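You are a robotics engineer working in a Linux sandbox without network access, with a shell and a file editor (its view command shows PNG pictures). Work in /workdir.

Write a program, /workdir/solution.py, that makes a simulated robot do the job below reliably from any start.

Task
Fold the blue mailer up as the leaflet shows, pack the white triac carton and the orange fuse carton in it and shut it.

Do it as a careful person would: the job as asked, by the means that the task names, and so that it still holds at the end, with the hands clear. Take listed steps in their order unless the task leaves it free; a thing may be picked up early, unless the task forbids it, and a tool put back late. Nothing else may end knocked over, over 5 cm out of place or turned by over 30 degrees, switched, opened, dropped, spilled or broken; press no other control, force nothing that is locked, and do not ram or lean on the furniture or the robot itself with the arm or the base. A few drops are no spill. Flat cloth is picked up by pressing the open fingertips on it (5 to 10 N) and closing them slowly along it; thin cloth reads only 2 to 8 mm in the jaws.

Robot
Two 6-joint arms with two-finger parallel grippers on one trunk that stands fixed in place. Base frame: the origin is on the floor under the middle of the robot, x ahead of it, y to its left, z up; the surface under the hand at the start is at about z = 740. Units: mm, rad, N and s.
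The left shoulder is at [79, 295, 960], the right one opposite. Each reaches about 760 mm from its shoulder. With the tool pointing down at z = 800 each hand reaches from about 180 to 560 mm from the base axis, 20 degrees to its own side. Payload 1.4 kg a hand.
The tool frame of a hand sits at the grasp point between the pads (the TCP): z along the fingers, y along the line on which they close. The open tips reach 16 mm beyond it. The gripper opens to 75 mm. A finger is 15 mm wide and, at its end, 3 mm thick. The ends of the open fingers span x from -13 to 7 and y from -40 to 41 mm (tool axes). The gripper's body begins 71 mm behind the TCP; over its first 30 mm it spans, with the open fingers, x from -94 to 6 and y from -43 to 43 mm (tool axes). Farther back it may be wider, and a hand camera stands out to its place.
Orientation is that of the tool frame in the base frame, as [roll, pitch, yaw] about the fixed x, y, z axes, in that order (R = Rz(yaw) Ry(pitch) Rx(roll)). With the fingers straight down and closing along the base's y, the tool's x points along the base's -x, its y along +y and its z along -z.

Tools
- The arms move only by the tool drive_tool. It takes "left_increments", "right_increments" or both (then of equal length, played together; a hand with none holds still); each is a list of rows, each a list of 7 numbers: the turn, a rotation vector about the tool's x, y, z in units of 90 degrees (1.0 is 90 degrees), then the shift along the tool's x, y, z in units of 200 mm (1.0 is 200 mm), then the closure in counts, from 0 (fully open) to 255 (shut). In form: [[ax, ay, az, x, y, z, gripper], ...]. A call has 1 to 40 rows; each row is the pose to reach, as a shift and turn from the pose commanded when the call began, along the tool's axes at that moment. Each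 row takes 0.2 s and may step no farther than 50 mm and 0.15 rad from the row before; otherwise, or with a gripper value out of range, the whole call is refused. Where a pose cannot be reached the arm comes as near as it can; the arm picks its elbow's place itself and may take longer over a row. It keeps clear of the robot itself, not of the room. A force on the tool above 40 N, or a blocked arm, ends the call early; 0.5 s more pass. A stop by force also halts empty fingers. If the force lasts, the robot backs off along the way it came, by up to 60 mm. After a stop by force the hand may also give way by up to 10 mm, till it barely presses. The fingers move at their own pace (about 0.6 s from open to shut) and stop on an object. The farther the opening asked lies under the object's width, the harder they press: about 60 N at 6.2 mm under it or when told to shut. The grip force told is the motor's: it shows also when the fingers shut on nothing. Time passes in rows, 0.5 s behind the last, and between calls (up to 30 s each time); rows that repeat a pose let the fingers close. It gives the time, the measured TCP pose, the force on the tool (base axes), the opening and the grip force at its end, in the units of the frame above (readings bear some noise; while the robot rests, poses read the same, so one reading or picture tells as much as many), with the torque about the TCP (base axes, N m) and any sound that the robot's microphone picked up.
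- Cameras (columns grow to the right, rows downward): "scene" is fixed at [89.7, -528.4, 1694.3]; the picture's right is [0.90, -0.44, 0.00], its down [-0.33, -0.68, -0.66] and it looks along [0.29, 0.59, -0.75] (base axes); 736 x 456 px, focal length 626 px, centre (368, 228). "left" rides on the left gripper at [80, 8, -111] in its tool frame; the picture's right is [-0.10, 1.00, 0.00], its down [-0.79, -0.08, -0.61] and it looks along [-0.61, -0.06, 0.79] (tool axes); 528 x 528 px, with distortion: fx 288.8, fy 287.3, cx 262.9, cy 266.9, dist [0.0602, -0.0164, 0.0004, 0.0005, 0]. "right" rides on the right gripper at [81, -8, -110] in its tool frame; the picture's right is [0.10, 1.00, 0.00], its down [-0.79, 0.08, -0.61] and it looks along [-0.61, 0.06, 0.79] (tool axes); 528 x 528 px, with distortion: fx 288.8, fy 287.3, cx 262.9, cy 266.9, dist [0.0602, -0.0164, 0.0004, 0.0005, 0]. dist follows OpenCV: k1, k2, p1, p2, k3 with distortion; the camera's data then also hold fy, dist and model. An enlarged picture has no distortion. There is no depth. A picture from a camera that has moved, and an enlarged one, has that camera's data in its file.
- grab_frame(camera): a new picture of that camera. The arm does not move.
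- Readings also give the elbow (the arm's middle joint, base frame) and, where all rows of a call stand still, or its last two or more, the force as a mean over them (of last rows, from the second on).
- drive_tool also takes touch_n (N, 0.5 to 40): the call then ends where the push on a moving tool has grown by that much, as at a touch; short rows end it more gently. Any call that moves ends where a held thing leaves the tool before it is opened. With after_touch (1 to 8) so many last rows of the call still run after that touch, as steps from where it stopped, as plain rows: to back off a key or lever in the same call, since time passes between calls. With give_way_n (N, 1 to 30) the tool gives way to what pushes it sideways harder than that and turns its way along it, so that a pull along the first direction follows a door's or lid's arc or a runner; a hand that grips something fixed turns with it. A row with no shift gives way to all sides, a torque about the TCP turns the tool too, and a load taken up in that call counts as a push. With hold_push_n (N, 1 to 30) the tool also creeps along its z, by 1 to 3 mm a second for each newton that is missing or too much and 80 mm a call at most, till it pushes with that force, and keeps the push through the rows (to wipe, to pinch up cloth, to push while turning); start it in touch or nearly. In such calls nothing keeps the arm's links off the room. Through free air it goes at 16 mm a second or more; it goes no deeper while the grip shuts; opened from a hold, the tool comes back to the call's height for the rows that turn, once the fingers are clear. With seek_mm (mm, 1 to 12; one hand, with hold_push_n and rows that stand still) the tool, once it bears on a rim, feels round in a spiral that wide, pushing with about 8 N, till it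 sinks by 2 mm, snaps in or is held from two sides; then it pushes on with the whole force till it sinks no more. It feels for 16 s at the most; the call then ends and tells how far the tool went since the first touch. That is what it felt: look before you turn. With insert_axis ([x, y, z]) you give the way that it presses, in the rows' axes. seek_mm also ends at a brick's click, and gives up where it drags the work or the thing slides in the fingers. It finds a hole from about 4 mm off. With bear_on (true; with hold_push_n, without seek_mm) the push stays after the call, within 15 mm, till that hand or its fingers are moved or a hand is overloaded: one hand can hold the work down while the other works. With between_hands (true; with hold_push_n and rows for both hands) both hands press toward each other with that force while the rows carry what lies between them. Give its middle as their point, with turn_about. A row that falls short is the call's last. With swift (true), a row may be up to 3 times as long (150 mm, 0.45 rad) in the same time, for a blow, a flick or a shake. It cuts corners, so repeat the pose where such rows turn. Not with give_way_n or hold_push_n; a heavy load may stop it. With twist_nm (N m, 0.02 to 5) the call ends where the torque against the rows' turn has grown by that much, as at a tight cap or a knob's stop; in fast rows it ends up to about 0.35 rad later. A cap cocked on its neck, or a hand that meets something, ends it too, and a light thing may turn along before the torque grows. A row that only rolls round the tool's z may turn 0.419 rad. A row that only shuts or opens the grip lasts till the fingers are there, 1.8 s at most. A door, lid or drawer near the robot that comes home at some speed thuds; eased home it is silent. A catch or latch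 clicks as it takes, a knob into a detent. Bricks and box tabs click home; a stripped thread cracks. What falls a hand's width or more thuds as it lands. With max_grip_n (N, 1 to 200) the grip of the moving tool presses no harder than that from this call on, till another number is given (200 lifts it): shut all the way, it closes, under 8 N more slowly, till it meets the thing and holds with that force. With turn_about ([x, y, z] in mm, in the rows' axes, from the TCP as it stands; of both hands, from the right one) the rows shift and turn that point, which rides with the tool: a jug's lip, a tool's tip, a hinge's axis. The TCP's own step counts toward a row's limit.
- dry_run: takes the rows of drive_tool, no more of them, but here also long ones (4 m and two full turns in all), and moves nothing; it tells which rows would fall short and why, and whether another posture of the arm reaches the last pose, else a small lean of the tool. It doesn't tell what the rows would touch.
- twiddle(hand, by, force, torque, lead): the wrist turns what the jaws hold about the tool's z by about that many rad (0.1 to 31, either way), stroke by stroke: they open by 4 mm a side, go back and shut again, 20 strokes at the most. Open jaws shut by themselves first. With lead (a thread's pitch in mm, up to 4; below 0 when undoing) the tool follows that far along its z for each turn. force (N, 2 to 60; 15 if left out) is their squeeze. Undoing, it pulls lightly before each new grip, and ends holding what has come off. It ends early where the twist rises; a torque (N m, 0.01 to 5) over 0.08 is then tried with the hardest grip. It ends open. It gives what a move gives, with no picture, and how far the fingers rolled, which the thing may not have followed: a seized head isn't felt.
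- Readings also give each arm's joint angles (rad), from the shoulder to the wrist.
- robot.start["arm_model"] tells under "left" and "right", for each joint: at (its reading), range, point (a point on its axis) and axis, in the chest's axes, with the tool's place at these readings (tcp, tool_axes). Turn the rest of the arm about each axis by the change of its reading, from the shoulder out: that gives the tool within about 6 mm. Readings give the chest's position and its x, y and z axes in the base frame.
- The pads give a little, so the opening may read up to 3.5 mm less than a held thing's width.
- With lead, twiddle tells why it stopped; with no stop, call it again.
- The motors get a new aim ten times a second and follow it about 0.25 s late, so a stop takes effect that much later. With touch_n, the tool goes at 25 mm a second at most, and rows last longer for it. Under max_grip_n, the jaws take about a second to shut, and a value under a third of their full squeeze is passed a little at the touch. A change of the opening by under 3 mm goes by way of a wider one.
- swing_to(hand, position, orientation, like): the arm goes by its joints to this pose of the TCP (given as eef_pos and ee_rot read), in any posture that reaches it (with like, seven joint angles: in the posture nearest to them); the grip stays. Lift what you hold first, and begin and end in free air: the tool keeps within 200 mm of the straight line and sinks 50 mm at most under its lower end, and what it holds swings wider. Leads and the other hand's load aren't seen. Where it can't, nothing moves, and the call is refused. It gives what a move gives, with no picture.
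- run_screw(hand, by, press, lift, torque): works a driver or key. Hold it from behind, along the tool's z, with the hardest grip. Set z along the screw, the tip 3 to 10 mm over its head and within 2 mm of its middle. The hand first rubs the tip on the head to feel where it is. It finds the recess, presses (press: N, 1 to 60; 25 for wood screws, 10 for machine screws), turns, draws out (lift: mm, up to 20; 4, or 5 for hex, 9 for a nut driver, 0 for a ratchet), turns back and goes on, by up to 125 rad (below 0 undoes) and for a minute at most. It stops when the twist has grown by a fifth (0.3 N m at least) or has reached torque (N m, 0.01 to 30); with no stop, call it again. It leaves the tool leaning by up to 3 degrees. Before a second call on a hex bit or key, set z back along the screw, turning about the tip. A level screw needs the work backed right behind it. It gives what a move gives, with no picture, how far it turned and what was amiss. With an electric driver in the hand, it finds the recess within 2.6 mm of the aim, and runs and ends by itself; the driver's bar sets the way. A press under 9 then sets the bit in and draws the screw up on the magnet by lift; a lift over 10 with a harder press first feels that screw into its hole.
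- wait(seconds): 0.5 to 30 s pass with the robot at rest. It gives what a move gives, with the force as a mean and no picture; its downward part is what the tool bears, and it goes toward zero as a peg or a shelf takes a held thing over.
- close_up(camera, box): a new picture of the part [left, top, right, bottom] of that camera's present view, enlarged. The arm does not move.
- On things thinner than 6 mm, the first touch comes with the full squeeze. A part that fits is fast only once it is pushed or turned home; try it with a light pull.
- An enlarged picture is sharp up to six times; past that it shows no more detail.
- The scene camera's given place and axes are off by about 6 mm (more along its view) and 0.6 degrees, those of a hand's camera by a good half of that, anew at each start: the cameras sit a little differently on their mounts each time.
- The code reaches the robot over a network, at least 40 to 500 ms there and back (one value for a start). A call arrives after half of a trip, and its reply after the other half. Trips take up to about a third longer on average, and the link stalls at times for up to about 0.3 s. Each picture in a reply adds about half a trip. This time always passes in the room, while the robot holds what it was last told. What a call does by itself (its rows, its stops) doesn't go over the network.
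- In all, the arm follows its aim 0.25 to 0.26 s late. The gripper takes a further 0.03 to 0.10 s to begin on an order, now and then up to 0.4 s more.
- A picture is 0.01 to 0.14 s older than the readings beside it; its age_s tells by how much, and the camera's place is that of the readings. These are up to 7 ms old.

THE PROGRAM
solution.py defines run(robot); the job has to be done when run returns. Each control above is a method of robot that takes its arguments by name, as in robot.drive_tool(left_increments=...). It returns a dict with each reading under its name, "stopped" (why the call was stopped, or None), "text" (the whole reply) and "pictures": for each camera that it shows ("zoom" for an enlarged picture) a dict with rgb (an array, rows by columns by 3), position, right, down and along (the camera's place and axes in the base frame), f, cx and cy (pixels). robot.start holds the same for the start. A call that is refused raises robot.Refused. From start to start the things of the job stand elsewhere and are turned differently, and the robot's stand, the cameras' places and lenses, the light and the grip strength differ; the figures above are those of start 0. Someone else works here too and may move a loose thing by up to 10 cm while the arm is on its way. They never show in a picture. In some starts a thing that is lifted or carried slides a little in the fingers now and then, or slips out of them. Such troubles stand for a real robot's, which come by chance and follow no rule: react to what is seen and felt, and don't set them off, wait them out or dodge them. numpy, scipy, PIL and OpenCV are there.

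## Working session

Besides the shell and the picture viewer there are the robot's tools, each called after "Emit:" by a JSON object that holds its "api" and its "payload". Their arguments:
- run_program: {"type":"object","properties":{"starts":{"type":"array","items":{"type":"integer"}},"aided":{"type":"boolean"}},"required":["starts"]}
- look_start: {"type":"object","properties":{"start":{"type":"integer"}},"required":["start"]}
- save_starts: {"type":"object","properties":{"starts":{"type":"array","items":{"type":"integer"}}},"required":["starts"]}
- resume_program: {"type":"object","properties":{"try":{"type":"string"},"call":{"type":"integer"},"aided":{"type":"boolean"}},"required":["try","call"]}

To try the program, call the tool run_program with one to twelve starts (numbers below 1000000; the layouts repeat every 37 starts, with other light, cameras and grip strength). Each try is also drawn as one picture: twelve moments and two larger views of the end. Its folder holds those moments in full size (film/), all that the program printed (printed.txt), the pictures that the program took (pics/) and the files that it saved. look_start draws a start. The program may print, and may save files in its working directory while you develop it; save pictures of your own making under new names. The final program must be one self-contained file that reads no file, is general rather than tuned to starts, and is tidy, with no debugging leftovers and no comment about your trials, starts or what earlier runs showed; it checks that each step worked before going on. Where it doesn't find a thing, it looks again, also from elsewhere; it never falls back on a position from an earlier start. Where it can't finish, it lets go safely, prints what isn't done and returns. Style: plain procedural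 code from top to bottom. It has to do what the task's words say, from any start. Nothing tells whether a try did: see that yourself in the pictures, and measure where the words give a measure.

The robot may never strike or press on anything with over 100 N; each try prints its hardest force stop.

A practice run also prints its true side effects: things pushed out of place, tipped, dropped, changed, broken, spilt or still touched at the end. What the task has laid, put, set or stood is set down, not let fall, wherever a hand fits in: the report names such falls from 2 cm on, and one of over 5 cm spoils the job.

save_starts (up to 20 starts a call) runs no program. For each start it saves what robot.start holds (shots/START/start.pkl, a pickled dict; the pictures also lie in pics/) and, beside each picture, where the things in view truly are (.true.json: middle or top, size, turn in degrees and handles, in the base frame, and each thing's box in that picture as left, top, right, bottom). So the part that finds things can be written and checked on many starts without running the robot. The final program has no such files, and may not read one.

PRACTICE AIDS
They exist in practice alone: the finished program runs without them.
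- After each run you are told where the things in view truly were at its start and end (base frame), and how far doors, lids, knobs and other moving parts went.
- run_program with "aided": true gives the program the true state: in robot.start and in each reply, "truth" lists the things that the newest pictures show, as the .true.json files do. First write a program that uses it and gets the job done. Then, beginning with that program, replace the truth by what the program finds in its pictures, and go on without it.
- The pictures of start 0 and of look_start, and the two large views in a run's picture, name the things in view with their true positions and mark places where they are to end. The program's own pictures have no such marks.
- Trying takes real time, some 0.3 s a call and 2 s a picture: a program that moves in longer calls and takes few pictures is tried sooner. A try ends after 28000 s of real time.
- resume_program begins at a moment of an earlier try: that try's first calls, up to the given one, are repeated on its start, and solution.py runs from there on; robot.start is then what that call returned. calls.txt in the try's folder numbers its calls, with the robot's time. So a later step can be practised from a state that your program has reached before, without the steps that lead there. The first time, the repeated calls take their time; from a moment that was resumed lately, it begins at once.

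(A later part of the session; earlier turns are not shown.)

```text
truly, at the start (base frame, mm): blue mailer middle [394.0, 131.0, 741.0], turned -93.0 degrees; white triac carton middle [532.0, -106.0, 749.0], turned 108.0 degrees; blue mailer inside top [398.0, 130.0, 743.0], turned -93.0 degrees; orange fuse carton middle [369.0, -143.0, 749.0], turned -178.0 degrees; scrap tray middle [335.0, -455.0, 751.0], turned -90.0 degrees; cartridge fuse middle [369.0, -630.0, 751.0], turned -90.0 degrees; blue mailer left front ear middle [314.0, 250.0, 741.0], turned to -0.0 degrees (shut 90.0, open 0.0); blue mailer front wall middle [308.0, 135.0, 741.0], turned to 0.0 degrees (shut 90.0, open 0.0); red thumb nut middle [503.0, -420.0, 790.0], turned -90.0 degrees; blue mailer left outer wall middle [400.0, 255.0, 741.0], turned to -0.0 degrees (shut 90.0, open 0.0); cartridge fuse middle [413.0, -630.0, 751.0], turned -90.0 degrees; fuse rest middle [390.0, -630.0, 745.0], turned -90.0 degrees; blue mailer left wall top middle [402.0, 288.0, 741.0], turned to 0.0 degrees (shut 90.0, open 0.0); blue mailer left inner wall middle [404.0, 322.0, 741.0], turned to 0.0 degrees (shut 90.0, open 0.0); finned cooler middle [503.0, -370.0, 780.0], turned -90.0 degrees; blue mailer left back ear middle [485.0, 241.0, 741.0], turned to 0.0 degrees (shut 90.0, open 0.0)
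truly, at the end (base frame, mm): blue mailer middle [399.0, 127.0, 741.0], turned -87.0 degrees; scrap tray middle [335.0, -455.0, 751.0], turned -90.0 degrees; scorched processor middle [335.0, -275.0, 757.0], turned -90.0 degrees; chip stand middle [335.0, -275.0, 747.0], turned -90.0 degrees; blue mailer left wall top middle [394.0, 217.0, 803.0], turned to 83.1 degrees (shut 90.0, open 0.0); blue mailer left front ear middle [362.0, 216.0, 772.0], turned to 89.5 degrees (shut 90.0, open 0.0); red thumb nut middle [503.0, -420.0, 790.0], turned -90.0 degrees; blue mailer left outer wall middle [394.0, 221.0, 772.0], turned to 89.6 degrees (shut 90.0, open 0.0); blue mailer left inner wall middle [395.0, 213.0, 773.0], turned to 96.2 degrees (shut 90.0, open 0.0); blue mailer left lid wing middle [395.0, 209.0, 778.0], turned to 89.0 degrees (shut 90.0, open 0.0); cartridge fuse middle [369.0, -630.0, 751.0], turned -90.0 degrees; finned cooler middle [503.0, -370.0, 780.0], turned -90.0 degrees; red thumb nut middle [503.0, -320.0, 790.0], turned -90.0 degrees; processor middle [503.0, -370.0, 764.0], turned -90.0 degrees; mainboard middle [495.0, -370.0, 760.0], turned -90.0 degrees; fuse rest middle [390.0, -630.0, 745.0], turned -90.0 degrees
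truly, parts that move: blue mailer left front ear turns from 90 (shut) to 0 (open) degrees: -0 at the start, -27.9 to 155.2 on the way, 89.5 at the end; blue mailer front wall turns from 90 (shut) to 0 (open) degrees: 0 at the start, 0 to 146.6 on the way, 87.4 at the end; blue mailer left outer wall turns from 90 (shut) to 0 (open) degrees: -0 at the start, -0 to 90.4 on the way, 89.6 at the end; blue mailer left wall top turns from 90 (shut) to 0 (open) degrees: 0 at the start, 0 to 98.2 on the way, 83.1 at the end; blue mailer left inner wall turns from 90 (shut) to 0 (open) degrees: 0 at the start, 0 to 110.9 on the way, 96.2 at the end; blue mailer left back ear turns from 90 (shut) to 0 (open) degrees: 0 at the start, -27.8 to 149.2 on the way, 89.5 at the end; blue mailer back wall turns from 90 (shut) to 0 (open) degrees: -0 at the start, -0 to 147.9 on the way, 91.3 at the end; blue mailer right outer wall turns from 90 (shut) to 0 (open) degrees: -0 at the start, -0 to 90.4 on the way, 89.6 at the end
The mailer is folded, packed and shut.

start 51: the program ran to its end; ended at 832 s after 423 calls; force stops 0; side effects: none; picture: runs/072_start51/film.png
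truly, at the start (base frame, mm): blue mailer middle [353.0, 217.0, 741.0], turned -89.0 degrees; white triac carton middle [314.0, -62.0, 749.0], turned -84.0 degrees; blue mailer inside top [357.0, 217.0, 743.0], turned -89.0 degrees; orange fuse carton middle [563.0, -55.0, 749.0], turned 113.0 degrees; scrap tray middle [335.0, -355.0, 751.0], turned -90.0 degrees; blue mailer left outer wall middle [351.0, 341.0, 741.0], turned to -0.0 degrees (shut 90.0, open 0.0); blue mailer left back ear middle [437.0, 333.0, 741.0], turned to 0.0 degrees (shut 90.0, open 0.0); blue mailer back wall middle [440.0, 219.0, 741.0], turned to -0.0 degrees (shut 90.0, open 0.0); blue mailer left wall top middle [350.0, 375.0, 741.0], turned to 0.0 degrees (shut 90.0, open 0.0); blue mailer left front ear middle [266.0, 331.0, 741.0], turned to -0.0 degrees (shut 90.0, open 0.0); blue mailer left inner wall middle [350.0, 408.0, 741.0], turned to 0.0 degrees (shut 90.0, open 0.0); cartridge fuse middle [369.0, -530.0, 751.0], turned -90.0 degrees; blue mailer front wall middle [266.0, 216.0, 741.0], turned to -0.0 degrees (shut 90.0, open 0.0); blue mailer left lid wing middle [524.0, 324.0, 741.0], turned to 0.0 degrees (shut 90.0, open 0.0); fuse rest middle [390.0, -530.0, 745.0], turned -90.0 degrees; cartridge fuse middle [413.0, -530.0, 751.0], turned -90.0 degrees
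truly, at the end (base frame, mm): blue mailer middle [386.0, 117.0, 741.0], turned -88.0 degrees; white triac carton middle [386.0, 148.0, 752.0], turned -177.0 degrees; blue mailer inside top [390.0, 117.0, 743.0], turned -88.0 degrees; orange fuse carton middle [369.0, -157.0, 761.0], turned -179.0 degrees; scrap tray middle [335.0, -355.0, 751.0], turned -90.0 degrees; cartridge fuse middle [369.0, -530.0, 751.0], turned -90.0 degrees; fuse rest middle [390.0, -530.0, 745.0], turned -90.0 degrees; cartridge fuse middle [413.0, -530.0, 751.0], turned -90.0 degrees; ring choke middle [365.0, -600.0, 746.0], turned -90.0 degrees; blue mailer left wall top middle [383.0, 207.0, 803.0], turned to 80.4 degrees (shut 90.0, open 0.0); blue mailer left lid wing middle [449.0, 224.0, 858.0], turned to 0.2 degrees (shut 90.0, open 0.0); blue mailer left front ear middle [349.0, 206.0, 773.0], turned to 89.5 degrees (shut 90.0, open 0.0); blue mailer left outer wall middle [383.0, 211.0, 772.0], turned to 89.6 degrees (shut 90.0, open 0.0); red thumb nut middle [503.0, -320.0, 790.0], turned -90.0 degrees; blue mailer left inner wall middle [383.0, 204.0, 774.0], turned to 98.8 degrees (shut 90.0, open 0.0); ring choke middle [425.0, -600.0, 746.0], turned -90.0 degrees
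truly, parts that move: blue mailer left outer wall turns from 90 (shut) to 0 (open) degrees: -0 at the start, -0.1 to 90.4 on the way, 89.6 at the end; blue mailer left back ear turns from 90 (shut) to 0 (open) degrees: 0 at the start, -27.4 to 153.1 on the way, 89.5 at the end; blue mailer back wall turns from 90 (shut) to 0 (open) degrees: -0 at the start, -0 to 147.5 on the way, 85.5 at the end; blue mailer left wall top turns from 90 (shut) to 0 (open) degrees: 0 at the start, 0 to 97.8 on the way, 80.4 at the end; blue mailer left front ear turns from 90 (shut) to 0 (open) degrees: -0 at the start, -25.1 to 151.3 on the way, 89.5 at the end; blue mailer left inner wall turns from 90 (shut) to 0 (open) degrees: 0 at the start, 0 to 113.9 on the way, 98.8 at the end; blue mailer front wall turns from 90 (shut) to 0 (open) degrees: -0 at the start, -0 to 145.4 on the way, 85.6 at the end; blue mailer left lid wing turns from 90 (shut) to 0 (open) degrees: 0 at the start, 0 to 0.2 on the way, 0.2 at the end
Not done: pack the cartons, shut the lid (the orange carton was not found).

start 52: the program ran to its end; ended at 1035 s after 518 calls; force stops 0; side effects: none; picture: runs/072_start52/film.png
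truly, at the start (base frame, mm): blue mailer middle [395.0, 89.0, 741.0], turned -86.0 degrees; white triac carton middle [431.0, -225.0, 749.0], turned -122.0 degrees; blue mailer inside top [399.0, 89.0, 743.0], turned -86.0 degrees; orange fuse carton middle [676.0, -140.0, 749.0], turned 146.0 degrees; blue mailer front wall middle [309.0, 82.0, 741.0], turned to -0.0 degrees (shut 90.0, open 0.0); blue mailer left front ear middle [302.0, 197.0, 741.0], turned to -0.0 degrees (shut 90.0, open 0.0); blue mailer right inner wall middle [409.0, -102.0, 741.0], turned to 0.0 degrees (shut 90.0, open 0.0); blue mailer left outer wall middle [387.0, 212.0, 741.0], turned to -0.0 degrees (shut 90.0, open 0.0); blue mailer right wall top middle [407.0, -69.0, 741.0], turned to 0.0 degrees (shut 90.0, open 0.0); scorched processor middle [385.0, -325.0, 757.0], turned -90.0 degrees; blue mailer right front ear middle [318.0, -32.0, 741.0], turned to -0.0 degrees (shut 90.0, open 0.0); chip stand middle [385.0, -325.0, 747.0], turned -90.0 degrees; blue mailer left wall top middle [384.0, 246.0, 741.0], turned to 0.0 degrees (shut 90.0, open 0.0); blue mailer right outer wall middle [404.0, -35.0, 741.0], turned to -0.0 degrees (shut 90.0, open 0.0); blue mailer back wall middle [482.0, 95.0, 741.0], turned to -0.0 degrees (shut 90.0, open 0.0); blue mailer left inner wall middle [382.0, 279.0, 741.0], turned to 0.0 degrees (shut 90.0, open 0.0)
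truly, at the end (base frame, mm): white triac carton middle [360.0, 196.0, 752.0], turned 179.0 degrees; scorched processor middle [385.0, -325.0, 757.0], turned -90.0 degrees; scrap tray middle [385.0, -505.0, 751.0], turned -90.0 degrees; chip stand middle [385.0, -325.0, 747.0], turned -90.0 degrees; blue mailer left wall top middle [358.0, 252.0, 803.0], turned to 81.1 degrees (shut 90.0, open 0.0); blue mailer left front ear middle [325.0, 253.0, 772.0], turned to 89.5 degrees (shut 90.0, open 0.0); blue mailer left outer wall middle [358.0, 256.0, 772.0], turned to 89.6 degrees (shut 90.0, open 0.0); blue mailer left inner wall middle [358.0, 249.0, 774.0], turned to 98.2 degrees (shut 90.0, open 0.0); blue mailer left lid wing middle [358.0, 244.0, 778.0], turned to 90.3 degrees (shut 90.0, open 0.0); blue mailer front wall middle [298.0, 164.0, 772.0], turned to 87.2 degrees (shut 90.0, open 0.0); blue mailer tuck flap middle [302.0, 163.0, 771.0], turned to 88.5 degrees (shut 90.0, open 0.0); blue mailer lid middle [356.0, 162.0, 800.0], turned to 91.1 degrees (shut 90.0, open 0.0); red thumb nut middle [553.0, -370.0, 790.0], turned -90.0 degrees; red thumb nut middle [553.0, -470.0, 790.0], turned -90.0 degrees; finned cooler middle [553.0, -420.0, 780.0], turned -90.0 degrees; processor middle [553.0, -420.0, 764.0], turned -90.0 degrees
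truly, parts that move: blue mailer front wall turns from 90 (shut) to 0 (open) degrees: -0 at the start, -0.5 to 145.6 on the way, 87.2 at the end; blue mailer left front ear turns from 90 (shut) to 0 (open) degrees: -0 at the start, -25.6 to 152.2 on the way, 89.5 at the end; blue mailer right inner wall turns from 90 (shut) to 0 (open) degrees: 0 at the start, 0 to 112.5 on the way, 98.7 at the end; blue mailer left outer wall turns from 90 (shut) to 0 (open) degrees: -0 at the start, -0 to 90.4 on the way, 89.6 at the end; blue mailer right wall top turns from 90 (shut) to 0 (open) degrees: 0 at the start, 0 to 98.6 on the way, 80.5 at the end; blue mailer right front ear turns from 90 (shut) to 0 (open) degrees: -0 at the start, -19.3 to 152.1 on the way, 89.5 at the end; blue mailer left wall top turns from 90 (shut) to 0 (open) degrees: 0 at the start, -0.1 to 97.8 on the way, 81.1 at the end; blue mailer right outer wall turns from 90 (shut) to 0 (open) degrees: -0 at the start, -0 to 90.4 on the way, 89.6 at the end
The mailer is folded, packed and shut.

start 53: the program ran to its end; ended at 748 s after 364 calls; force stops 1, the hardest at 40 N; side effects: none; picture: runs/072_start53/film.png
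truly, at the start (base frame, mm): blue mailer middle [344.0, 189.0, 741.0], turned -91.0 degrees; white triac carton middle [406.0, -176.0, 749.0], turned -93.0 degrees; blue mailer inside top [348.0, 189.0, 743.0], turned -91.0 degrees; orange fuse carton middle [537.0, -52.0, 749.0], turned 33.0 degrees; scrap tray middle [335.0, -405.0, 751.0], turned -90.0 degrees; blue mailer back wall middle [431.0, 188.0, 741.0], turned to -0.0 degrees (shut 90.0, open 0.0); red thumb nut middle [503.0, -370.0, 790.0], turned -90.0 degrees; blue mailer front wall middle [258.0, 190.0, 741.0], turned to -0.0 degrees (shut 90.0, open 0.0); cartridge fuse middle [369.0, -580.0, 751.0], turned -90.0 degrees; cartridge fuse middle [413.0, -580.0, 751.0], turned -90.0 degrees; blue mailer right outer wall middle [343.0, 65.0, 741.0], turned to -0.0 degrees (shut 90.0, open 0.0); fuse rest middle [390.0, -580.0, 745.0], turned -90.0 degrees; blue mailer left outer wall middle [346.0, 313.0, 741.0], turned to -0.0 degrees (shut 90.0, open 0.0); blue mailer right back ear middle [429.0, 73.0, 741.0], turned to 0.0 degrees (shut 90.0, open 0.0); blue mailer right front ear middle [257.0, 75.0, 741.0], turned to -0.0 degrees (shut 90.0, open 0.0); blue mailer left back ear middle [431.0, 303.0, 741.0], turned to 0.0 degrees (shut 90.0, open 0.0)
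truly, at the end (base frame, mm): blue mailer middle [338.0, 91.0, 798.0], turned -102.0 degrees; white triac carton middle [414.0, -199.0, 749.0], turned -163.0 degrees; blue mailer inside top [341.0, 91.0, 795.0], turned -102.0 degrees; orange fuse carton middle [529.0, -87.0, 749.0], turned 25.0 degrees; scrap tray middle [335.0, -405.0, 751.0], turned -90.0 degrees; blue mailer left inner wall middle [379.0, 278.0, 805.0], turned to 0.6 degrees (shut 90.0, open 0.0); cartridge fuse middle [369.0, -580.0, 751.0], turned -90.0 degrees; blue mailer left front ear middle [370.0, 200.0, 872.0], turned to -9.9 degrees (shut 90.0, open 0.0); scorched processor middle [335.0, -225.0, 757.0], turned -90.0 degrees; red thumb nut middle [503.0, -370.0, 790.0], turned -90.0 degrees; chip stand middle [335.0, -225.0, 747.0], turned -90.0 degrees; fuse rest middle [390.0, -580.0, 745.0], turned -90.0 degrees; cartridge fuse middle [413.0, -580.0, 751.0], turned -90.0 degrees; finned cooler middle [503.0, -320.0, 780.0], turned -90.0 degrees; processor middle [503.0, -320.0, 764.0], turned -90.0 degrees; mainboard middle [495.0, -320.0, 760.0], turned -90.0 degrees
truly, parts that move: blue mailer back wall turns from 90 (shut) to 0 (open) degrees: -0 at the start, -0 to 147.9 on the way, 81.6 at the end; blue mailer front wall turns from 90 (shut) to 0 (open) degrees: -0 at the start, -0 to 146.4 on the way, 81.6 at the end; blue mailer right outer wall turns from 90 (shut) to 0 (open) degrees: -0 at the start, -0 to 91 on the way, 87.9 at the end; blue mailer left outer wall turns from 90 (shut) to 0 (open) degrees: -0 at the start, -0 to 2.6 on the way, 0.5 at the end; blue mailer right back ear turns from 90 (shut) to 0 (open) degrees: 0 at the start, -27.8 to 152 on the way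, 89.1 at the end; blue mailer right front ear turns from 90 (shut) to 0 (open) degrees: -0 at the start, -19.2 to 147.4 on the way, 89.1 at the end; blue mailer left back ear turns from 90 (shut) to 0 (open) degrees: 0 at the start, -27.8 to 1.4 on the way, -7.8 at the end; blue mailer left front ear turns from 90 (shut) to 0 (open) degrees: -0 at the start, -25.8 to -0 on the way, -9.9 at the end
Not done: fold the mailer, pack the cartons, shut the lid (the right side wall is not locked).

start 54: the program ran to its end; ended at 1130 s after 477 calls; force stops 0; side effects: none; picture: runs/072_start54/film.png
truly, at the start (base frame, mm): blue mailer middle [445.0, 59.0, 741.0], turned -83.0 degrees; white triac carton middle [737.0, -190.0, 749.0], turned -68.0 degrees; blue mailer inside top [449.0, 59.0, 743.0], turned -83.0 degrees; orange fuse carton middle [563.0, -239.0, 749.0], turned 164.0 degrees; scrap tray middle [435.0, -505.0, 751.0], turned -90.0 degrees; cartridge fuse middle [469.0, -680.0, 751.0], turned -90.0 degrees; fuse rest middle [490.0, -680.0, 745.0], turned -90.0 degrees; cartridge fuse middle [513.0, -680.0, 751.0], turned -90.0 degrees; scorched processor middle [435.0, -325.0, 757.0], turned -90.0 degrees; ring choke middle [465.0, -750.0, 746.0], turned -90.0 degrees; chip stand middle [435.0, -325.0, 747.0], turned -90.0 degrees; red thumb nut middle [603.0, -470.0, 790.0], turned -90.0 degrees; blue mailer left inner wall middle [421.0, 248.0, 741.0], turned to 0.0 degrees (shut 90.0, open 0.0); ring choke middle [525.0, -750.0, 746.0], turned -90.0 degrees; finned cooler middle [603.0, -420.0, 780.0], turned -90.0 degrees; triac module middle [465.0, -815.0, 757.0], turned -90.0 degrees
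truly, at the end (base frame, mm): white triac carton middle [400.0, 165.0, 752.0], turned 4.0 degrees; scorched processor middle [435.0, -325.0, 757.0], turned -90.0 degrees; scrap tray middle [435.0, -505.0, 751.0], turned -90.0 degrees; blue mailer left wall top middle [395.0, 223.0, 803.0], turned to 80.5 degrees (shut 90.0, open 0.0); chip stand middle [435.0, -325.0, 747.0], turned -90.0 degrees; blue mailer left front ear middle [362.0, 220.0, 772.0], turned to 89.5 degrees (shut 90.0, open 0.0); blue mailer left outer wall middle [395.0, 226.0, 772.0], turned to 89.6 degrees (shut 90.0, open 0.0); blue mailer left inner wall middle [395.0, 219.0, 774.0], turned to 98.8 degrees (shut 90.0, open 0.0); blue mailer left lid wing middle [396.0, 214.0, 778.0], turned to 91.4 degrees (shut 90.0, open 0.0); blue mailer front wall middle [344.0, 129.0, 772.0], turned to 87.0 degrees (shut 90.0, open 0.0); blue mailer tuck flap middle [348.0, 129.0, 771.0], turned to 88.5 degrees (shut 90.0, open 0.0); blue mailer lid middle [402.0, 133.0, 800.0], turned to 91.1 degrees (shut 90.0, open 0.0); red thumb nut middle [603.0, -370.0, 790.0], turned -90.0 degrees; red thumb nut middle [603.0, -470.0, 790.0], turned -90.0 degrees; finned cooler middle [603.0, -420.0, 780.0], turned -90.0 degrees; blue mailer back wall middle [457.0, 137.0, 772.0], turned to 91.2 degrees (shut 90.0, open 0.0)
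truly, parts that move: blue mailer left inner wall turns from 90 (shut) to 0 (open) degrees: 0 at the start, 0 to 111 on the way, 98.8 at the end; blue mailer left wall top turns from 90 (shut) to 0 (open) degrees: 0 at the start, 0 to 99 on the way, 80.5 at the end; blue mailer left front ear turns from 90 (shut) to 0 (open) degrees: -0 at the start, -27.6 to 155.8 on the way, 89.5 at the end; blue mailer left outer wall turns from 90 (shut) to 0 (open) degrees: -0 at the start, -0 to 90.4 on the way, 89.6 at the end; blue mailer front wall turns from 90 (shut) to 0 (open) degrees: -0 at the start, -1.6 to 146.3 on the way, 87 at the end; blue mailer left back ear turns from 90 (shut) to 0 (open) degrees: 0 at the start, -27.8 to 150.8 on the way, 89.5 at the end; blue mailer back wall turns from 90 (shut) to 0 (open) degrees: -0 at the start, -0 to 148.1 on the way, 91.2 at the end; blue mailer right front ear turns from 90 (shut) to 0 (open) degrees: -0 at the start, -20.5 to 153.8 on the way, 89.5 at the end
The mailer is folded, packed and shut.

start 55: the program ran to its end; ended at 920 s after 497 calls; force stops 0; side effects: none; picture: runs/072_start55/film.png
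truly, at the start (base frame, mm): blue mailer middle [444.0, 114.0, 741.0], turned -94.0 degrees; white triac carton middle [422.0, -176.0, 749.0], turned -90.0 degrees; blue mailer inside top [448.0, 114.0, 743.0], turned -94.0 degrees; orange fuse carton middle [607.0, -224.0, 749.0], turned -84.0 degrees; scrap tray middle [385.0, -455.0, 751.0], turned -90.0 degrees; cartridge fuse middle [419.0, -630.0, 751.0], turned -90.0 degrees; fuse rest middle [440.0, -630.0, 745.0], turned -90.0 degrees; cartridge fuse middle [463.0, -630.0, 751.0], turned -90.0 degrees; ring choke middle [415.0, -700.0, 746.0], turned -90.0 degrees; red thumb nut middle [553.0, -420.0, 790.0], turned -90.0 degrees; ring choke middle [475.0, -700.0, 746.0], turned -90.0 degrees; blue mailer left inner wall middle [459.0, 305.0, 741.0], turned to 0.0 degrees (shut 90.0, open 0.0); triac module middle [415.0, -765.0, 757.0], turned -90.0 degrees; scorched processor middle [385.0, -275.0, 757.0], turned -90.0 degrees; finned cooler middle [553.0, -370.0, 780.0], turned -90.0 degrees; chip stand middle [385.0, -275.0, 747.0], turned -90.0 degrees
truly, at the end (base frame, mm): white triac carton middle [391.0, 163.0, 752.0], turned -177.0 degrees; scrap tray middle [385.0, -455.0, 751.0], turned -90.0 degrees; scorched processor middle [385.0, -275.0, 757.0], turned -90.0 degrees; chip stand middle [385.0, -275.0, 747.0], turned -90.0 degrees; blue mailer left wall top middle [382.0, 219.0, 803.0], turned to 80.7 degrees (shut 90.0, open 0.0); blue mailer left front ear middle [349.0, 218.0, 772.0], turned to 89.5 degrees (shut 90.0, open 0.0); blue mailer left outer wall middle [382.0, 223.0, 772.0], turned to 89.6 degrees (shut 90.0, open 0.0); blue mailer left inner wall middle [383.0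, 216.0, 774.0], turned to 98.5 degrees (shut 90.0, open 0.0); blue mailer left lid wing middle [383.0, 211.0, 778.0], turned to 90.8 degrees (shut 90.0, open 0.0); cartridge fuse middle [419.0, -630.0, 751.0], turned -90.0 degrees; red thumb nut middle [553.0, -420.0, 790.0], turned -90.0 degrees; finned cooler middle [553.0, -370.0, 780.0], turned -90.0 degrees; fuse rest middle [440.0, -630.0, 745.0], turned -90.0 degrees; red thumb nut middle [553.0, -320.0, 790.0], turned -90.0 degrees; processor middle [553.0, -370.0, 764.0], turned -90.0 degrees; mainboard middle [545.0, -370.0, 760.0], turned -90.0 degrees
truly, parts that move: blue mailer left inner wall turns from 90 (shut) to 0 (open) degrees: 0 at the start, 0 to 111.9 on the way, 98.5 at the end; blue mailer left wall top turns from 90 (shut) to 0 (open) degrees: 0 at the start, 0 to 99 on the way, 80.7 at the end; blue mailer left front ear turns from 90 (shut) to 0 (open) degrees: -0 at the start, -27.1 to 151.3 on the way, 89.5 at the end; blue mailer front wall turns from 90 (shut) to 0 (open) degrees: 0 at the start, -0.3 to 146.1 on the way, 86.9 at the end; blue mailer left outer wall turns from 90 (shut) to 0 (open) degrees: -0 at the start, -0 to 90.4 on the way, 89.6 at the end; blue mailer back wall turns from 90 (shut) to 0 (open) degrees: -0 at the start, -0 to 148 on the way, 91.2 at the end; blue mailer right front ear turns from 90 (shut) to 0 (open) degrees: -0 at the start, -19.3 to 151.5 on the way, 89.5 at the end; blue mailer right outer wall turns from 90 (shut) to 0 (open) degrees: -0 at the start, -0 to 90.4 on the way, 89.6 at the end
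The mailer is folded, packed and shut.
```

```bash
cd /workdir && wc -l src/*.py && cat src/d_table.py src/e_lay.py
```

```text
  258 src/a_geo.py
  228 src/b_mot.py
  275 src/c_vis.py
  110 src/d_table.py
  292 src/e_lay.py
  133 src/f_box.py
  373 src/g_fold.py
  255 src/h_shut.py
   28 src/i_run.py
   99 src/z_dbg.py
    1 src/z_exp.py
 2052 total


# ------------------------------------------------------------------------------------------------ the table
def brightness_step(pic, along, across, axis):
    """The place along one axis of the base frame where the bright table top borders on the dark floor."""
    grid = table_grid(along, across) if axis == 0 else table_grid(across, along).swapaxes(0, 1)
    colours = colours_at(pic, grid)
    light = np.where(blueness(colours) < 0.1, np.log(colours[..., 0] + 10), np.nan)
    rise = np.nansum(np.clip(light[4:] - light[:-4], -0.3, 0.3), axis=1)
    return along[2 + int(np.median(np.flatnonzero(rise > 0.9 * rise.max())))]


def find_table():
    """Measures the table's front edge and left end."""
    look_at("left", 340, 330)
    pic = shoot("left")
    rest("left")
    look_at("right", 330, -170)
    front = brightness_step(shoot("right"), np.arange(150, 450, 2), np.arange(-350, 50, 4), 0)
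    state["table"] = front, brightness_step(pic, np.arange(600, 200, -2), np.arange(front, front + 250, 4), 1)


MAP_X, MAP_Y = np.arange(150, 800, 3), np.arange(-480, 200, 3)
MAP = table_grid(MAP_X, MAP_Y)


def bare_table(pics):
    """Which cells of the map one of the pictures shows as bare table."""
    top = (MAP[..., 0] > state["table"][0] + 5) & (MAP[..., 0] < state["table"][0] + 430)
    bare = np.zeros(top.shape, bool)
    for pic in pics:
        colours = colours_at(pic, MAP)
        logs = np.log(colours + 10)
        tint = logs - logs.mean(-1, keepdims=True)
        tint -= np.median(tint[top & (blueness(colours) < 0.1)], axis=0)
        bare |= (np.linalg.norm(tint, axis=-1) < 0.07) & (np.hypot(*np.gradient(logs[..., 1])) < 0.09)
    return top & (cv2.medianBlur(np.uint8(bare), 3) > 0)


# ------------------------------------------------------------------------------------------------ seeing the cartons
CARTONS = {"white": (37.5, 24.0), "orange": (33.0, 22.0)}  # half length and half width
CARTON_HEIGHT = 18.0
# A carton's top as blocks (left, right, low, high) with what each adds to the brightness in blue light:
# the rim, the label, the bar code's ground, its bars, its digits and two lines of print.
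FACES = {
    "white": [(-37.5, 37.5, -24, 24, 0.45), (-33.3, 33.3, -20.7, 20.7, -0.1), (-27, 27.3, -18, -0.7, 0.15),
              (-23, 23.7, -13.7, -2.2, -0.55), (-15, 15.5, -17.5, -14.7, -0.4),
              (-29.7, 4.2, 11.5, 16.2, -0.38), (8, 28.5, 11.5, 16.2, -0.38), (-29.7, -6.7, 4, 8.7, -0.38)],
    "orange": [(-33, 33, -22, 22, -0.35), (-29.3, 29.3, -19, 19, 0.7), (-24.3, 24, -16.7, -0.7, 0.15),
               (-20.7, 20, -12.7, -2, -0.55), (-14, 14.5, -16, -13.2, -0.4),
               (-26.5, 25, 11, 16.2, -0.35), (-26.5, -15.5, 3, 8.2, -0.3), (-9.2, 11.7, 3, 8.2, -0.35)],
}


def on_carton(name, points, margin=0.0):
    """Which points, given in the carton's frame, lie within its outline."""
    return np.all(np.abs(points[..., :2]) < np.add(CARTONS[name], margin), axis=-1)


def carton_face(name, points):
    x, y = points[..., 0], points[..., 1]
    return sum(light * np.prod([(1 + np.tanh(d / 1.9)) / 2 for d in (x - left, right - x, y - low, high - y)], axis=0)
               for left, right, low, high, light in FACES[name])


def likeness(image, pattern, mask):
    """The correlation of a pattern with each part of an image that has gaps; -1 where too little of it is seen."""
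    seen, image = np.float64(~np.isnan(image)), np.nan_to_num(np.float64(image))
    count, a, aa, b, bb, ab = (cv2.filter2D(u, -1, v * mask, borderType=cv2.BORDER_CONSTANT) for u, v in (
        (seen, 1.0), (image, 1.0), (image ** 2, 1.0), (seen, pattern), (seen, pattern ** 2), (image, pattern)))
    spread = np.abs((aa * count - a * a + 9 * count ** 2) * (bb * count - b * b))
    return np.where(count > 0.8 * mask.sum(), (ab * count - a * b) / np.sqrt(spread + 1e-6), -1)


def fit_carton(name, place, grid, colours):
    """Refines a carton's place on a top view. Gives the share of the pattern that is left unexplained, and the pose."""
    for _ in range(2):
        part = on_carton(name, at(inv(planar(place)), grid), 1.5) & ~np.isnan(colours[..., 2])
        blue, points = colours[part][:, 2], grid[part]
        if len(blue) < 500:
            return 1.0, None
        shading = np.c_[points[:, :2] - place[:2], np.ones(len(blue))]
        blue = blue - shading @ np.linalg.lstsq(shading, blue, rcond=None)[0]

        def misses(v):
            terms = np.c_[carton_face(name, at(inv(planar(v)), points)), shading]
            return (terms @ np.linalg.lstsq(terms, blue, rcond=None)[0] - blue) / (blue.std() + 1e-6)

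        fit = least_squares(misses, place, max_nfev=15)
        place = fit.x
    rim = colours[part & ~on_carton(name, at(inv(planar(place)), grid), -2)]
    tint = np.median(blueness(rim)) if len(rim) else 0.0
    return (np.mean(fit.fun ** 2) if (tint < -0.2) == (name == "orange") else 1.0), planar(place)


def find_carton(pic, name, centre, reach):
    """The pose of a carton that the picture shows within reach of a point, or None."""
    fine, near = np.arange(-reach - 45, reach + 45, 1.5), np.arange(-45, 46, 3)
    grid = table_grid(centre[0] + fine, centre[1] + fine, CARTON_HEIGHT)
    colours = cv2.GaussianBlur(colours_at(pic, grid), (5, 5), 0.9)
    headings = np.arange(0, 360, 8)
    scores = np.array([likeness(colours[::2, ::2, 2], carton_face(name, points), on_carton(name, points, 1.5))
                       for points in (table_grid(near, near) @ rz(heading) for heading in headings)])
    fits = [(1.0, None)]
    while len(fits) < 4 and scores.max() > 0.5:
        k, i, j = np.unravel_index(scores.argmax(), scores.shape)
        fits.append(fit_carton(name, np.array([*grid[2 * i, 2 * j, :2], headings[k]]), grid, colours))
        scores[:, max(i - 8, 0):i + 8, max(j - 8, 0):j + 8] = -1
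    misfit, T = min(fits, key=lambda fit: fit[0])
    return T if misfit < 0.5 else None


# ------------------------------------------------------------------------------------------------ handling the cartons
# The right hand does all of this. It grips a carton across its width, a little toward the camera's end.
HAND_CORNERS = np.array([(x, y, -63) for x in (-95, 7) for y in (-43, 43)] + [(110, 0, -120), (-44, 0, -200)])
OPEN_HAND = np.vstack([*fingers(75), along_edges(HAND_CORNERS[[0, 1, 3, 2, 4, 5]], 10)[0]])
SURVEY_SPOTS = ((340, -170), (500, -130), (600, -230), (330, -320), (430, -60), (600, -80), (480, -330))
GRIP_OFFSET = 7.0


def survey(names):
    """Looks the table over till these cartons are found. Gives the pictures."""
    pics, missing = [], set(names)
    for k, (x, y) in enumerate(SURVEY_SPOTS * 2):
        if k > 3 and not missing:
            return pics
        if y > -100 and state["angles"]:
            continue
        look_at("right", x, y, 330 if k < len(SURVEY_SPOTS) else 280)
        pics.append(shoot("right"))
        for name in list(missing):
            T = find_carton(pics[-1], name, (x + 30, y), 250)
            if T is not None:
                state["cartons"][name] = T
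                missing.remove(name)
    if missing:
        raise RuntimeError("the %s carton was not found" % missing.pop())
    return pics


def clear_of_box(T, box):
    """Whether the open hand keeps clear of a box that stands there, and of its upright lid."""
    x, y, z = at(inv(box) @ T, OPEN_HAND).T
    return not np.any((abs(x) < 103) & (abs(y) < 66) & (z < 70) | (abs(x) < 150) & (abs(y - 65) < 35) & (z > 50))


def grasp_on(carton, leans, tilts, box):
    """The first pose with one of these leans and sideways tilts that grips a carton lying there and keeps clear of
    the box, or None."""
    for tilt in tilts:
        for lean in leans:
            grasp = frame((-GRIP_OFFSET, 0, 6 + abs(tilt) / 8), rx(tilt) @ DOWN @ ry(-lean)) @ frame(-TIP)
            options = [carton @ frame(R=rz(end)) @ grasp for end in (0, 180)]
            for T in sorted(options, key=lambda T: abs(joints_for("right", T)[0][5])):
                if (reachable("right", T, 0.06) and reachable("right", above(T, 40))
                        and at(T, HAND_CORNERS)[:, 0].min() > 190
                        and (box is None or all(clear_of_box(above(T, height), box) for height in (0, 45)))):
                    return T
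    return None


def any_grasp(carton):
    return grasp_on(carton, (15, 25, 5, -10, 35, -25), (0, 5, -5, 9, -9), state["mailer"] if state["angles"] else None)


def packing_grasp(carton, box):
    return grasp_on(carton, (24, 30, 18), (0,), box)


def pulling_pose(carton):
    """Shut fingertips on the near half of a carton's top, leaning back as far as the reach demands."""
    ahead = unit((carton[:3, 3] - FOOT["right"]) * (1, 1, 0))
    for lean in range(20, 58, 4):
        R = axes(sin(lean) * ahead - cos(lean) * UP, np.cross(ahead, UP))
        T = frame(at(carton, (0, 0, CARTON_HEIGHT + 1)) - 9 * ahead - R @ TIP, R)
        if reachable("right", above(T, 25), 0.06):
            break
    return T


def hover(name, choose):
    """Goes to just above a carton and looks again, till it lies where the hand expects it. Gives the pose that
    `choose` makes of its place, or None."""
    for _ in range(4):
        before = state["cartons"][name]
        T = choose(before)
        if T is None:
            return None
        rise("right", 80)
        travel("right", above(backed_off(T, 55), 10), gap=75)
        seen = find_carton(shoot("right"), name, before[:2, 3], 120)
        if seen is None:
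            return None
        state["cartons"][name] = seen
        U = choose(seen)
        if U is not None and rows_needed(T, U, 15, 0.2) == 1:
            return U
    return None


def holds(name):
    return abs(read_gap("right") - 2 * CARTONS[name][1] + 1) < 5 and state["reply"]["right_finger_force"] > 8


def carry(name, *stops):
    """Takes the held carton from stop to stop. Tells whether it is still held at the end."""
    for T in stops:
        if holds(name):
            travel("right", T, speed=120, dwell=0)
    return holds(name)


def take(name, T):
    """Lowers the open hand to the pose T and, unless a finger lands on something, grips the carton there."""
    go("right", above(T, 30), above(T, 8), speed=90, dwell=2)
    if at(true_pose("right"), TIP)[2] < at(T, TIP)[2] + 14:
        go("right", T, speed=90, dwell=2)
        grip("right", 0, 6, max_grip_n=25)
    return holds(name)


def pick_up(name, choose):
    """Lifts a carton just clear of the things on the table. Gives the tool's pose in its frame, or None."""
    T = hover(name, choose)
    if T is None:
        return None
    take(name, T)
    go("right", above(T, 40), speed=90)
    if holds(name):
        return inv(state["cartons"][name]) @ T
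    grip("right", 75, max_grip_n=200)
    return None


def set_down(name, T):
    """Lowers the held carton till it bears, with the tool near the pose T, and lets go."""
    if holds(name):
        go("right", above(T, 8), (T, (0, 0, -2.5)), speed=50, dwell=2)
    grip("right", 2 * CARTONS[name][1] + 9, 3, max_grip_n=200)
    T = state["aim"]["right"]
    go("right", above(T, 4), above(T, 30), speed=70)


# ------------------------------------------------------------------------------------------------ laying out the work
def working_place():
    """Where both hands reach all of the mailer, its flap is clear of the leaflet at the back of the table, and the
    fingers that work on its rims miss the table's edges."""
    front, left = state["table"]
    x = min((x for x in range(340, 420) if 143 < x - front < 160 or 50 < x - front < 100), default=412,
            key=lambda x: abs(x - 378))
    y = min((y for y in range(100, 150) if 170 < left - y < 209 or left - y > 249), default=100,
            key=lambda y: abs(y - 124 + (x - 378) / 4))
    return planar((x, y, -88))


def drag_path(goal, steps):
    start, way = planar_values(state["mailer"]), planar_values(goal) - planar_values(state["mailer"])
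    way[2] = (way[2] + 180) % 360 - 180
    return [planar(start + t * way) for t in np.linspace(0, 1, steps + 1)]


def needed_for_folding(goal):
    """The cells of the map that the blank sweeps on its way, and those where a carton would hinder the hands."""
    swept = np.any([panel_at(at(inv(T), MAP)) > 0 for T in drag_path(goal, 12)[2:]], axis=0)
    x, y = np.moveaxis(at(inv(goal), MAP)[..., :2], -1, 0)
    return swept, (x < 215) | ((x < 320) & (np.abs(y) < 95))


def room(blocked):
    """Each cell's distance from the nearest blocked one."""
    return 3 * cv2.distanceTransform(np.uint8(~blocked), cv2.DIST_L2, 5)


def cell_of(points):
    index = np.round((np.asarray(points)[..., :2] - MAP[0, 0, :2]) / 3).astype(int)
    return tuple(np.moveaxis(np.clip(index, 0, np.array(MAP.shape[:2]) - 1), -1, 0))


def free_places(start, space, allowed=True):
    """Places for a carton, lengthwise to the arm: the near and roomy ones first."""
    spots = MAP[::3, ::3][(allowed & (space > 46))[::3, ::3]]
    cost = np.linalg.norm(spots - start[:3, 3], axis=1) - 6 * np.minimum(space[cell_of(spots)], 65)
    for spot in spots[np.argsort(cost)]:
        radial = np.degrees(np.arctan2(*(spot - FOOT["right"])[1::-1]))
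        yield from (planar((*spot[:2], radial + end)) for end in (0, 180))


def park(name, blocked, goal):
    """Carries a carton to a spot from which it can be packed; if this grip reaches none, to one for a better grip."""
    hold = pick_up(name, any_grasp)
    if hold is None:
        return

    def can_set_down(place):
        return reachable("right", above(place @ hold, 40), 0.08) and (not state["angles"] or clear_of_box(place @ hold, goal))

    def can_pack(place):
        return all(packing_grasp(place @ frame(off), goal) is not None for off in 12 * np.r_[np.eye(3)[:2], -np.eye(3)[:2]])

    start, (swept, hindering) = state["cartons"][name], needed_for_folding(goal)
    best = filter(can_pack, filter(can_set_down, free_places(start, room(blocked | swept), room(hindering) > 12)))
    place = next(chain(best, filter(can_set_down, free_places(start, room(blocked)))), start)
    carry(name, above(place @ hold, 40))
    set_down(name, place @ hold)


def pull_closer(name, space):
    """Slides a carton that is too far off to be gripped toward the arm, with the fingertips on its top."""
    T = hover(name, pulling_pose)
    if T is None:
        return
    start, spots = state["cartons"][name][:3, 3], MAP[::3, ::3].reshape(-1, 3)
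    reach = np.linalg.norm(spots[:, :2] - FOOT["right"][:2], axis=1)
    tightest = space[cell_of(np.linspace(start, spots, 20)[4:])].min(0)
    cost = 0.3 * np.linalg.norm(spots - start, axis=1) + np.maximum(reach - 505, 0) - 6 * np.minimum(tightest, 40)
    spot = spots[np.where(reach < np.linalg.norm(start[:2] - FOOT["right"][:2]) - 30, cost, np.inf).argmin()]
    U, press = frame(spot - start) @ T, -4 * UP
    pull = press + 1.2 * state["mailer"][:3, :3].T @ unit(spot - start)
    go("right", above(T, 12), gap=0, dwell=3)
    go("right", (T, press), (T, pull), (U, pull), (U, press), speed=50)
    go("right", above(U, 30))


def clear_cartons(names, goal):
    """Sees to it that these cartons lie where they can be gripped for packing, and out of the way of the folding."""
    swept, hindering = needed_for_folding(goal)
    for _ in range(10):
        bare, cartons = bare_table(survey(names)), {name: state["cartons"][name] for name in names}
        covers = {name: on_carton(name, at(inv(T), MAP), 8) for name, T in cartons.items()}
        amiss = [name for name, T in cartons.items() if packing_grasp(T, goal) is None
                 or not state["angles"] and ((swept & covers[name]).any() or hindering[cell_of(T[:3, 3])])]
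        if not amiss:
            return
        name = min(amiss, key=lambda name: cartons[name][0, 3])
        blocked = (~bare | np.any(list(covers.values()), axis=0)) & ~on_carton(name, at(inv(cartons[name]), MAP), 16)
        if any_grasp(cartons[name]) is None:
            pull_closer(name, room(blocked))
        else:
            park(name, blocked, goal)
    raise RuntimeError("the cartons could not be put where they can be gripped")


def beside_ear(hand, place, clear=0, height=0):
    """Shut fingertips on the table at the end of a back ear, as upright as the reach allows."""
    tip = at(place, (OUT[hand] * (144.5 + clear), 76, height))
    ahead = (tip - FOOT[hand]) * (1, 1, 0)
    lean = np.interp(np.linalg.norm(ahead), [430, 640], [0, 30])
    R = axes(sin(lean) * unit(ahead) - cos(lean) * UP - 0.1 * OUT[hand] * place[:3, 0], -place[:3, 1])
    return frame(tip + 5 * sin(lean) * UP - R @ TIP, R)


def drag_blank(goal):
    """Slides the flat blank to its working place, held lightly between the fingertips of both hands."""
    start = state["mailer"]

    def holding(hand, place, way=NO_FORCE):
        force = -2 * OUT[hand] * place[:3, 0] - 2 * UP + np.asarray(way)
        return beside_ear(hand, place), start[:3, :3].T @ force

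    for hand in HANDS:
        rise(hand)
        travel(hand, beside_ear(hand, start, 12, 60), gap=0, dwell=0)
    move({hand: [beside_ear(hand, start, 12, 10)] for hand in HANDS})
    move({hand: [(beside_ear(hand, start, 12), -2 * UP), holding(hand, start)] for hand in HANDS}, speed=25, dwell=2)
    spots = {hand: (OUT[hand] * 144.5, at(in_mailer(hand), TIP)[1], 0) for hand in HANDS}
    ways = {hand: at(goal, spot) - at(start, spot) for hand, spot in spots.items()}
    pushes = {hand: 0.7 * unit(way) for hand, way in ways.items()}
    path = drag_path(goal, int(max(map(np.linalg.norm, ways.values())) / 9) + 1)[1:]
    move({hand: [holding(hand, T, pushes[hand]) for T in path] for hand in HANDS}, speed=50, dwell=2)
    for _ in range(4):
        lacks = {hand: spots[hand] - at(inv(goal) @ true_pose(hand), TIP) for hand in HANDS}
        lacks = {hand: ((lacks["left"][0] + lacks["right"][0]) / 2, lack[1], 0) for hand, lack in lacks.items()}
        if np.abs(list(lacks.values())).max() < 2.5:
            break
        pushes = {hand: pushes[hand] + 0.15 * goal[:3, :3] @ lacks[hand] for hand in HANDS}
        move({hand: [holding(hand, goal, pushes[hand])] for hand in HANDS}, speed=30, dwell=3)
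    move({hand: [beside_ear(hand, goal, 8, 2), beside_ear(hand, goal, 12, 50)] for hand in HANDS}, speed=80)
    state["mailer"] = goal
    rest("right")


def lies_at(goal, slack=1.0):
    return np.all(np.abs(planar_values(inv(goal) @ state["mailer"])) < slack * np.array([7, 4, 2.5]))


def lay_out():
    """Calibrates the arms on the blank, makes room for it and brings it to its working place."""
    rest("right")
    calibrate(4)
    find_table()
    goal = working_place()
    clear_cartons(CARTONS, goal)
    rest("right")
    calibrate(0)
    for slack in (1, 1, 1, 1.2, 1.5, 1.8, 2.2):
        if lies_at(goal, slack):
            calibrate(6)
            if lies_at(goal, slack + 0.2):
                return True
        drag_blank(goal)
        calibrate(0)
    raise RuntimeError("the flat mailer could not be brought to its working place")
```

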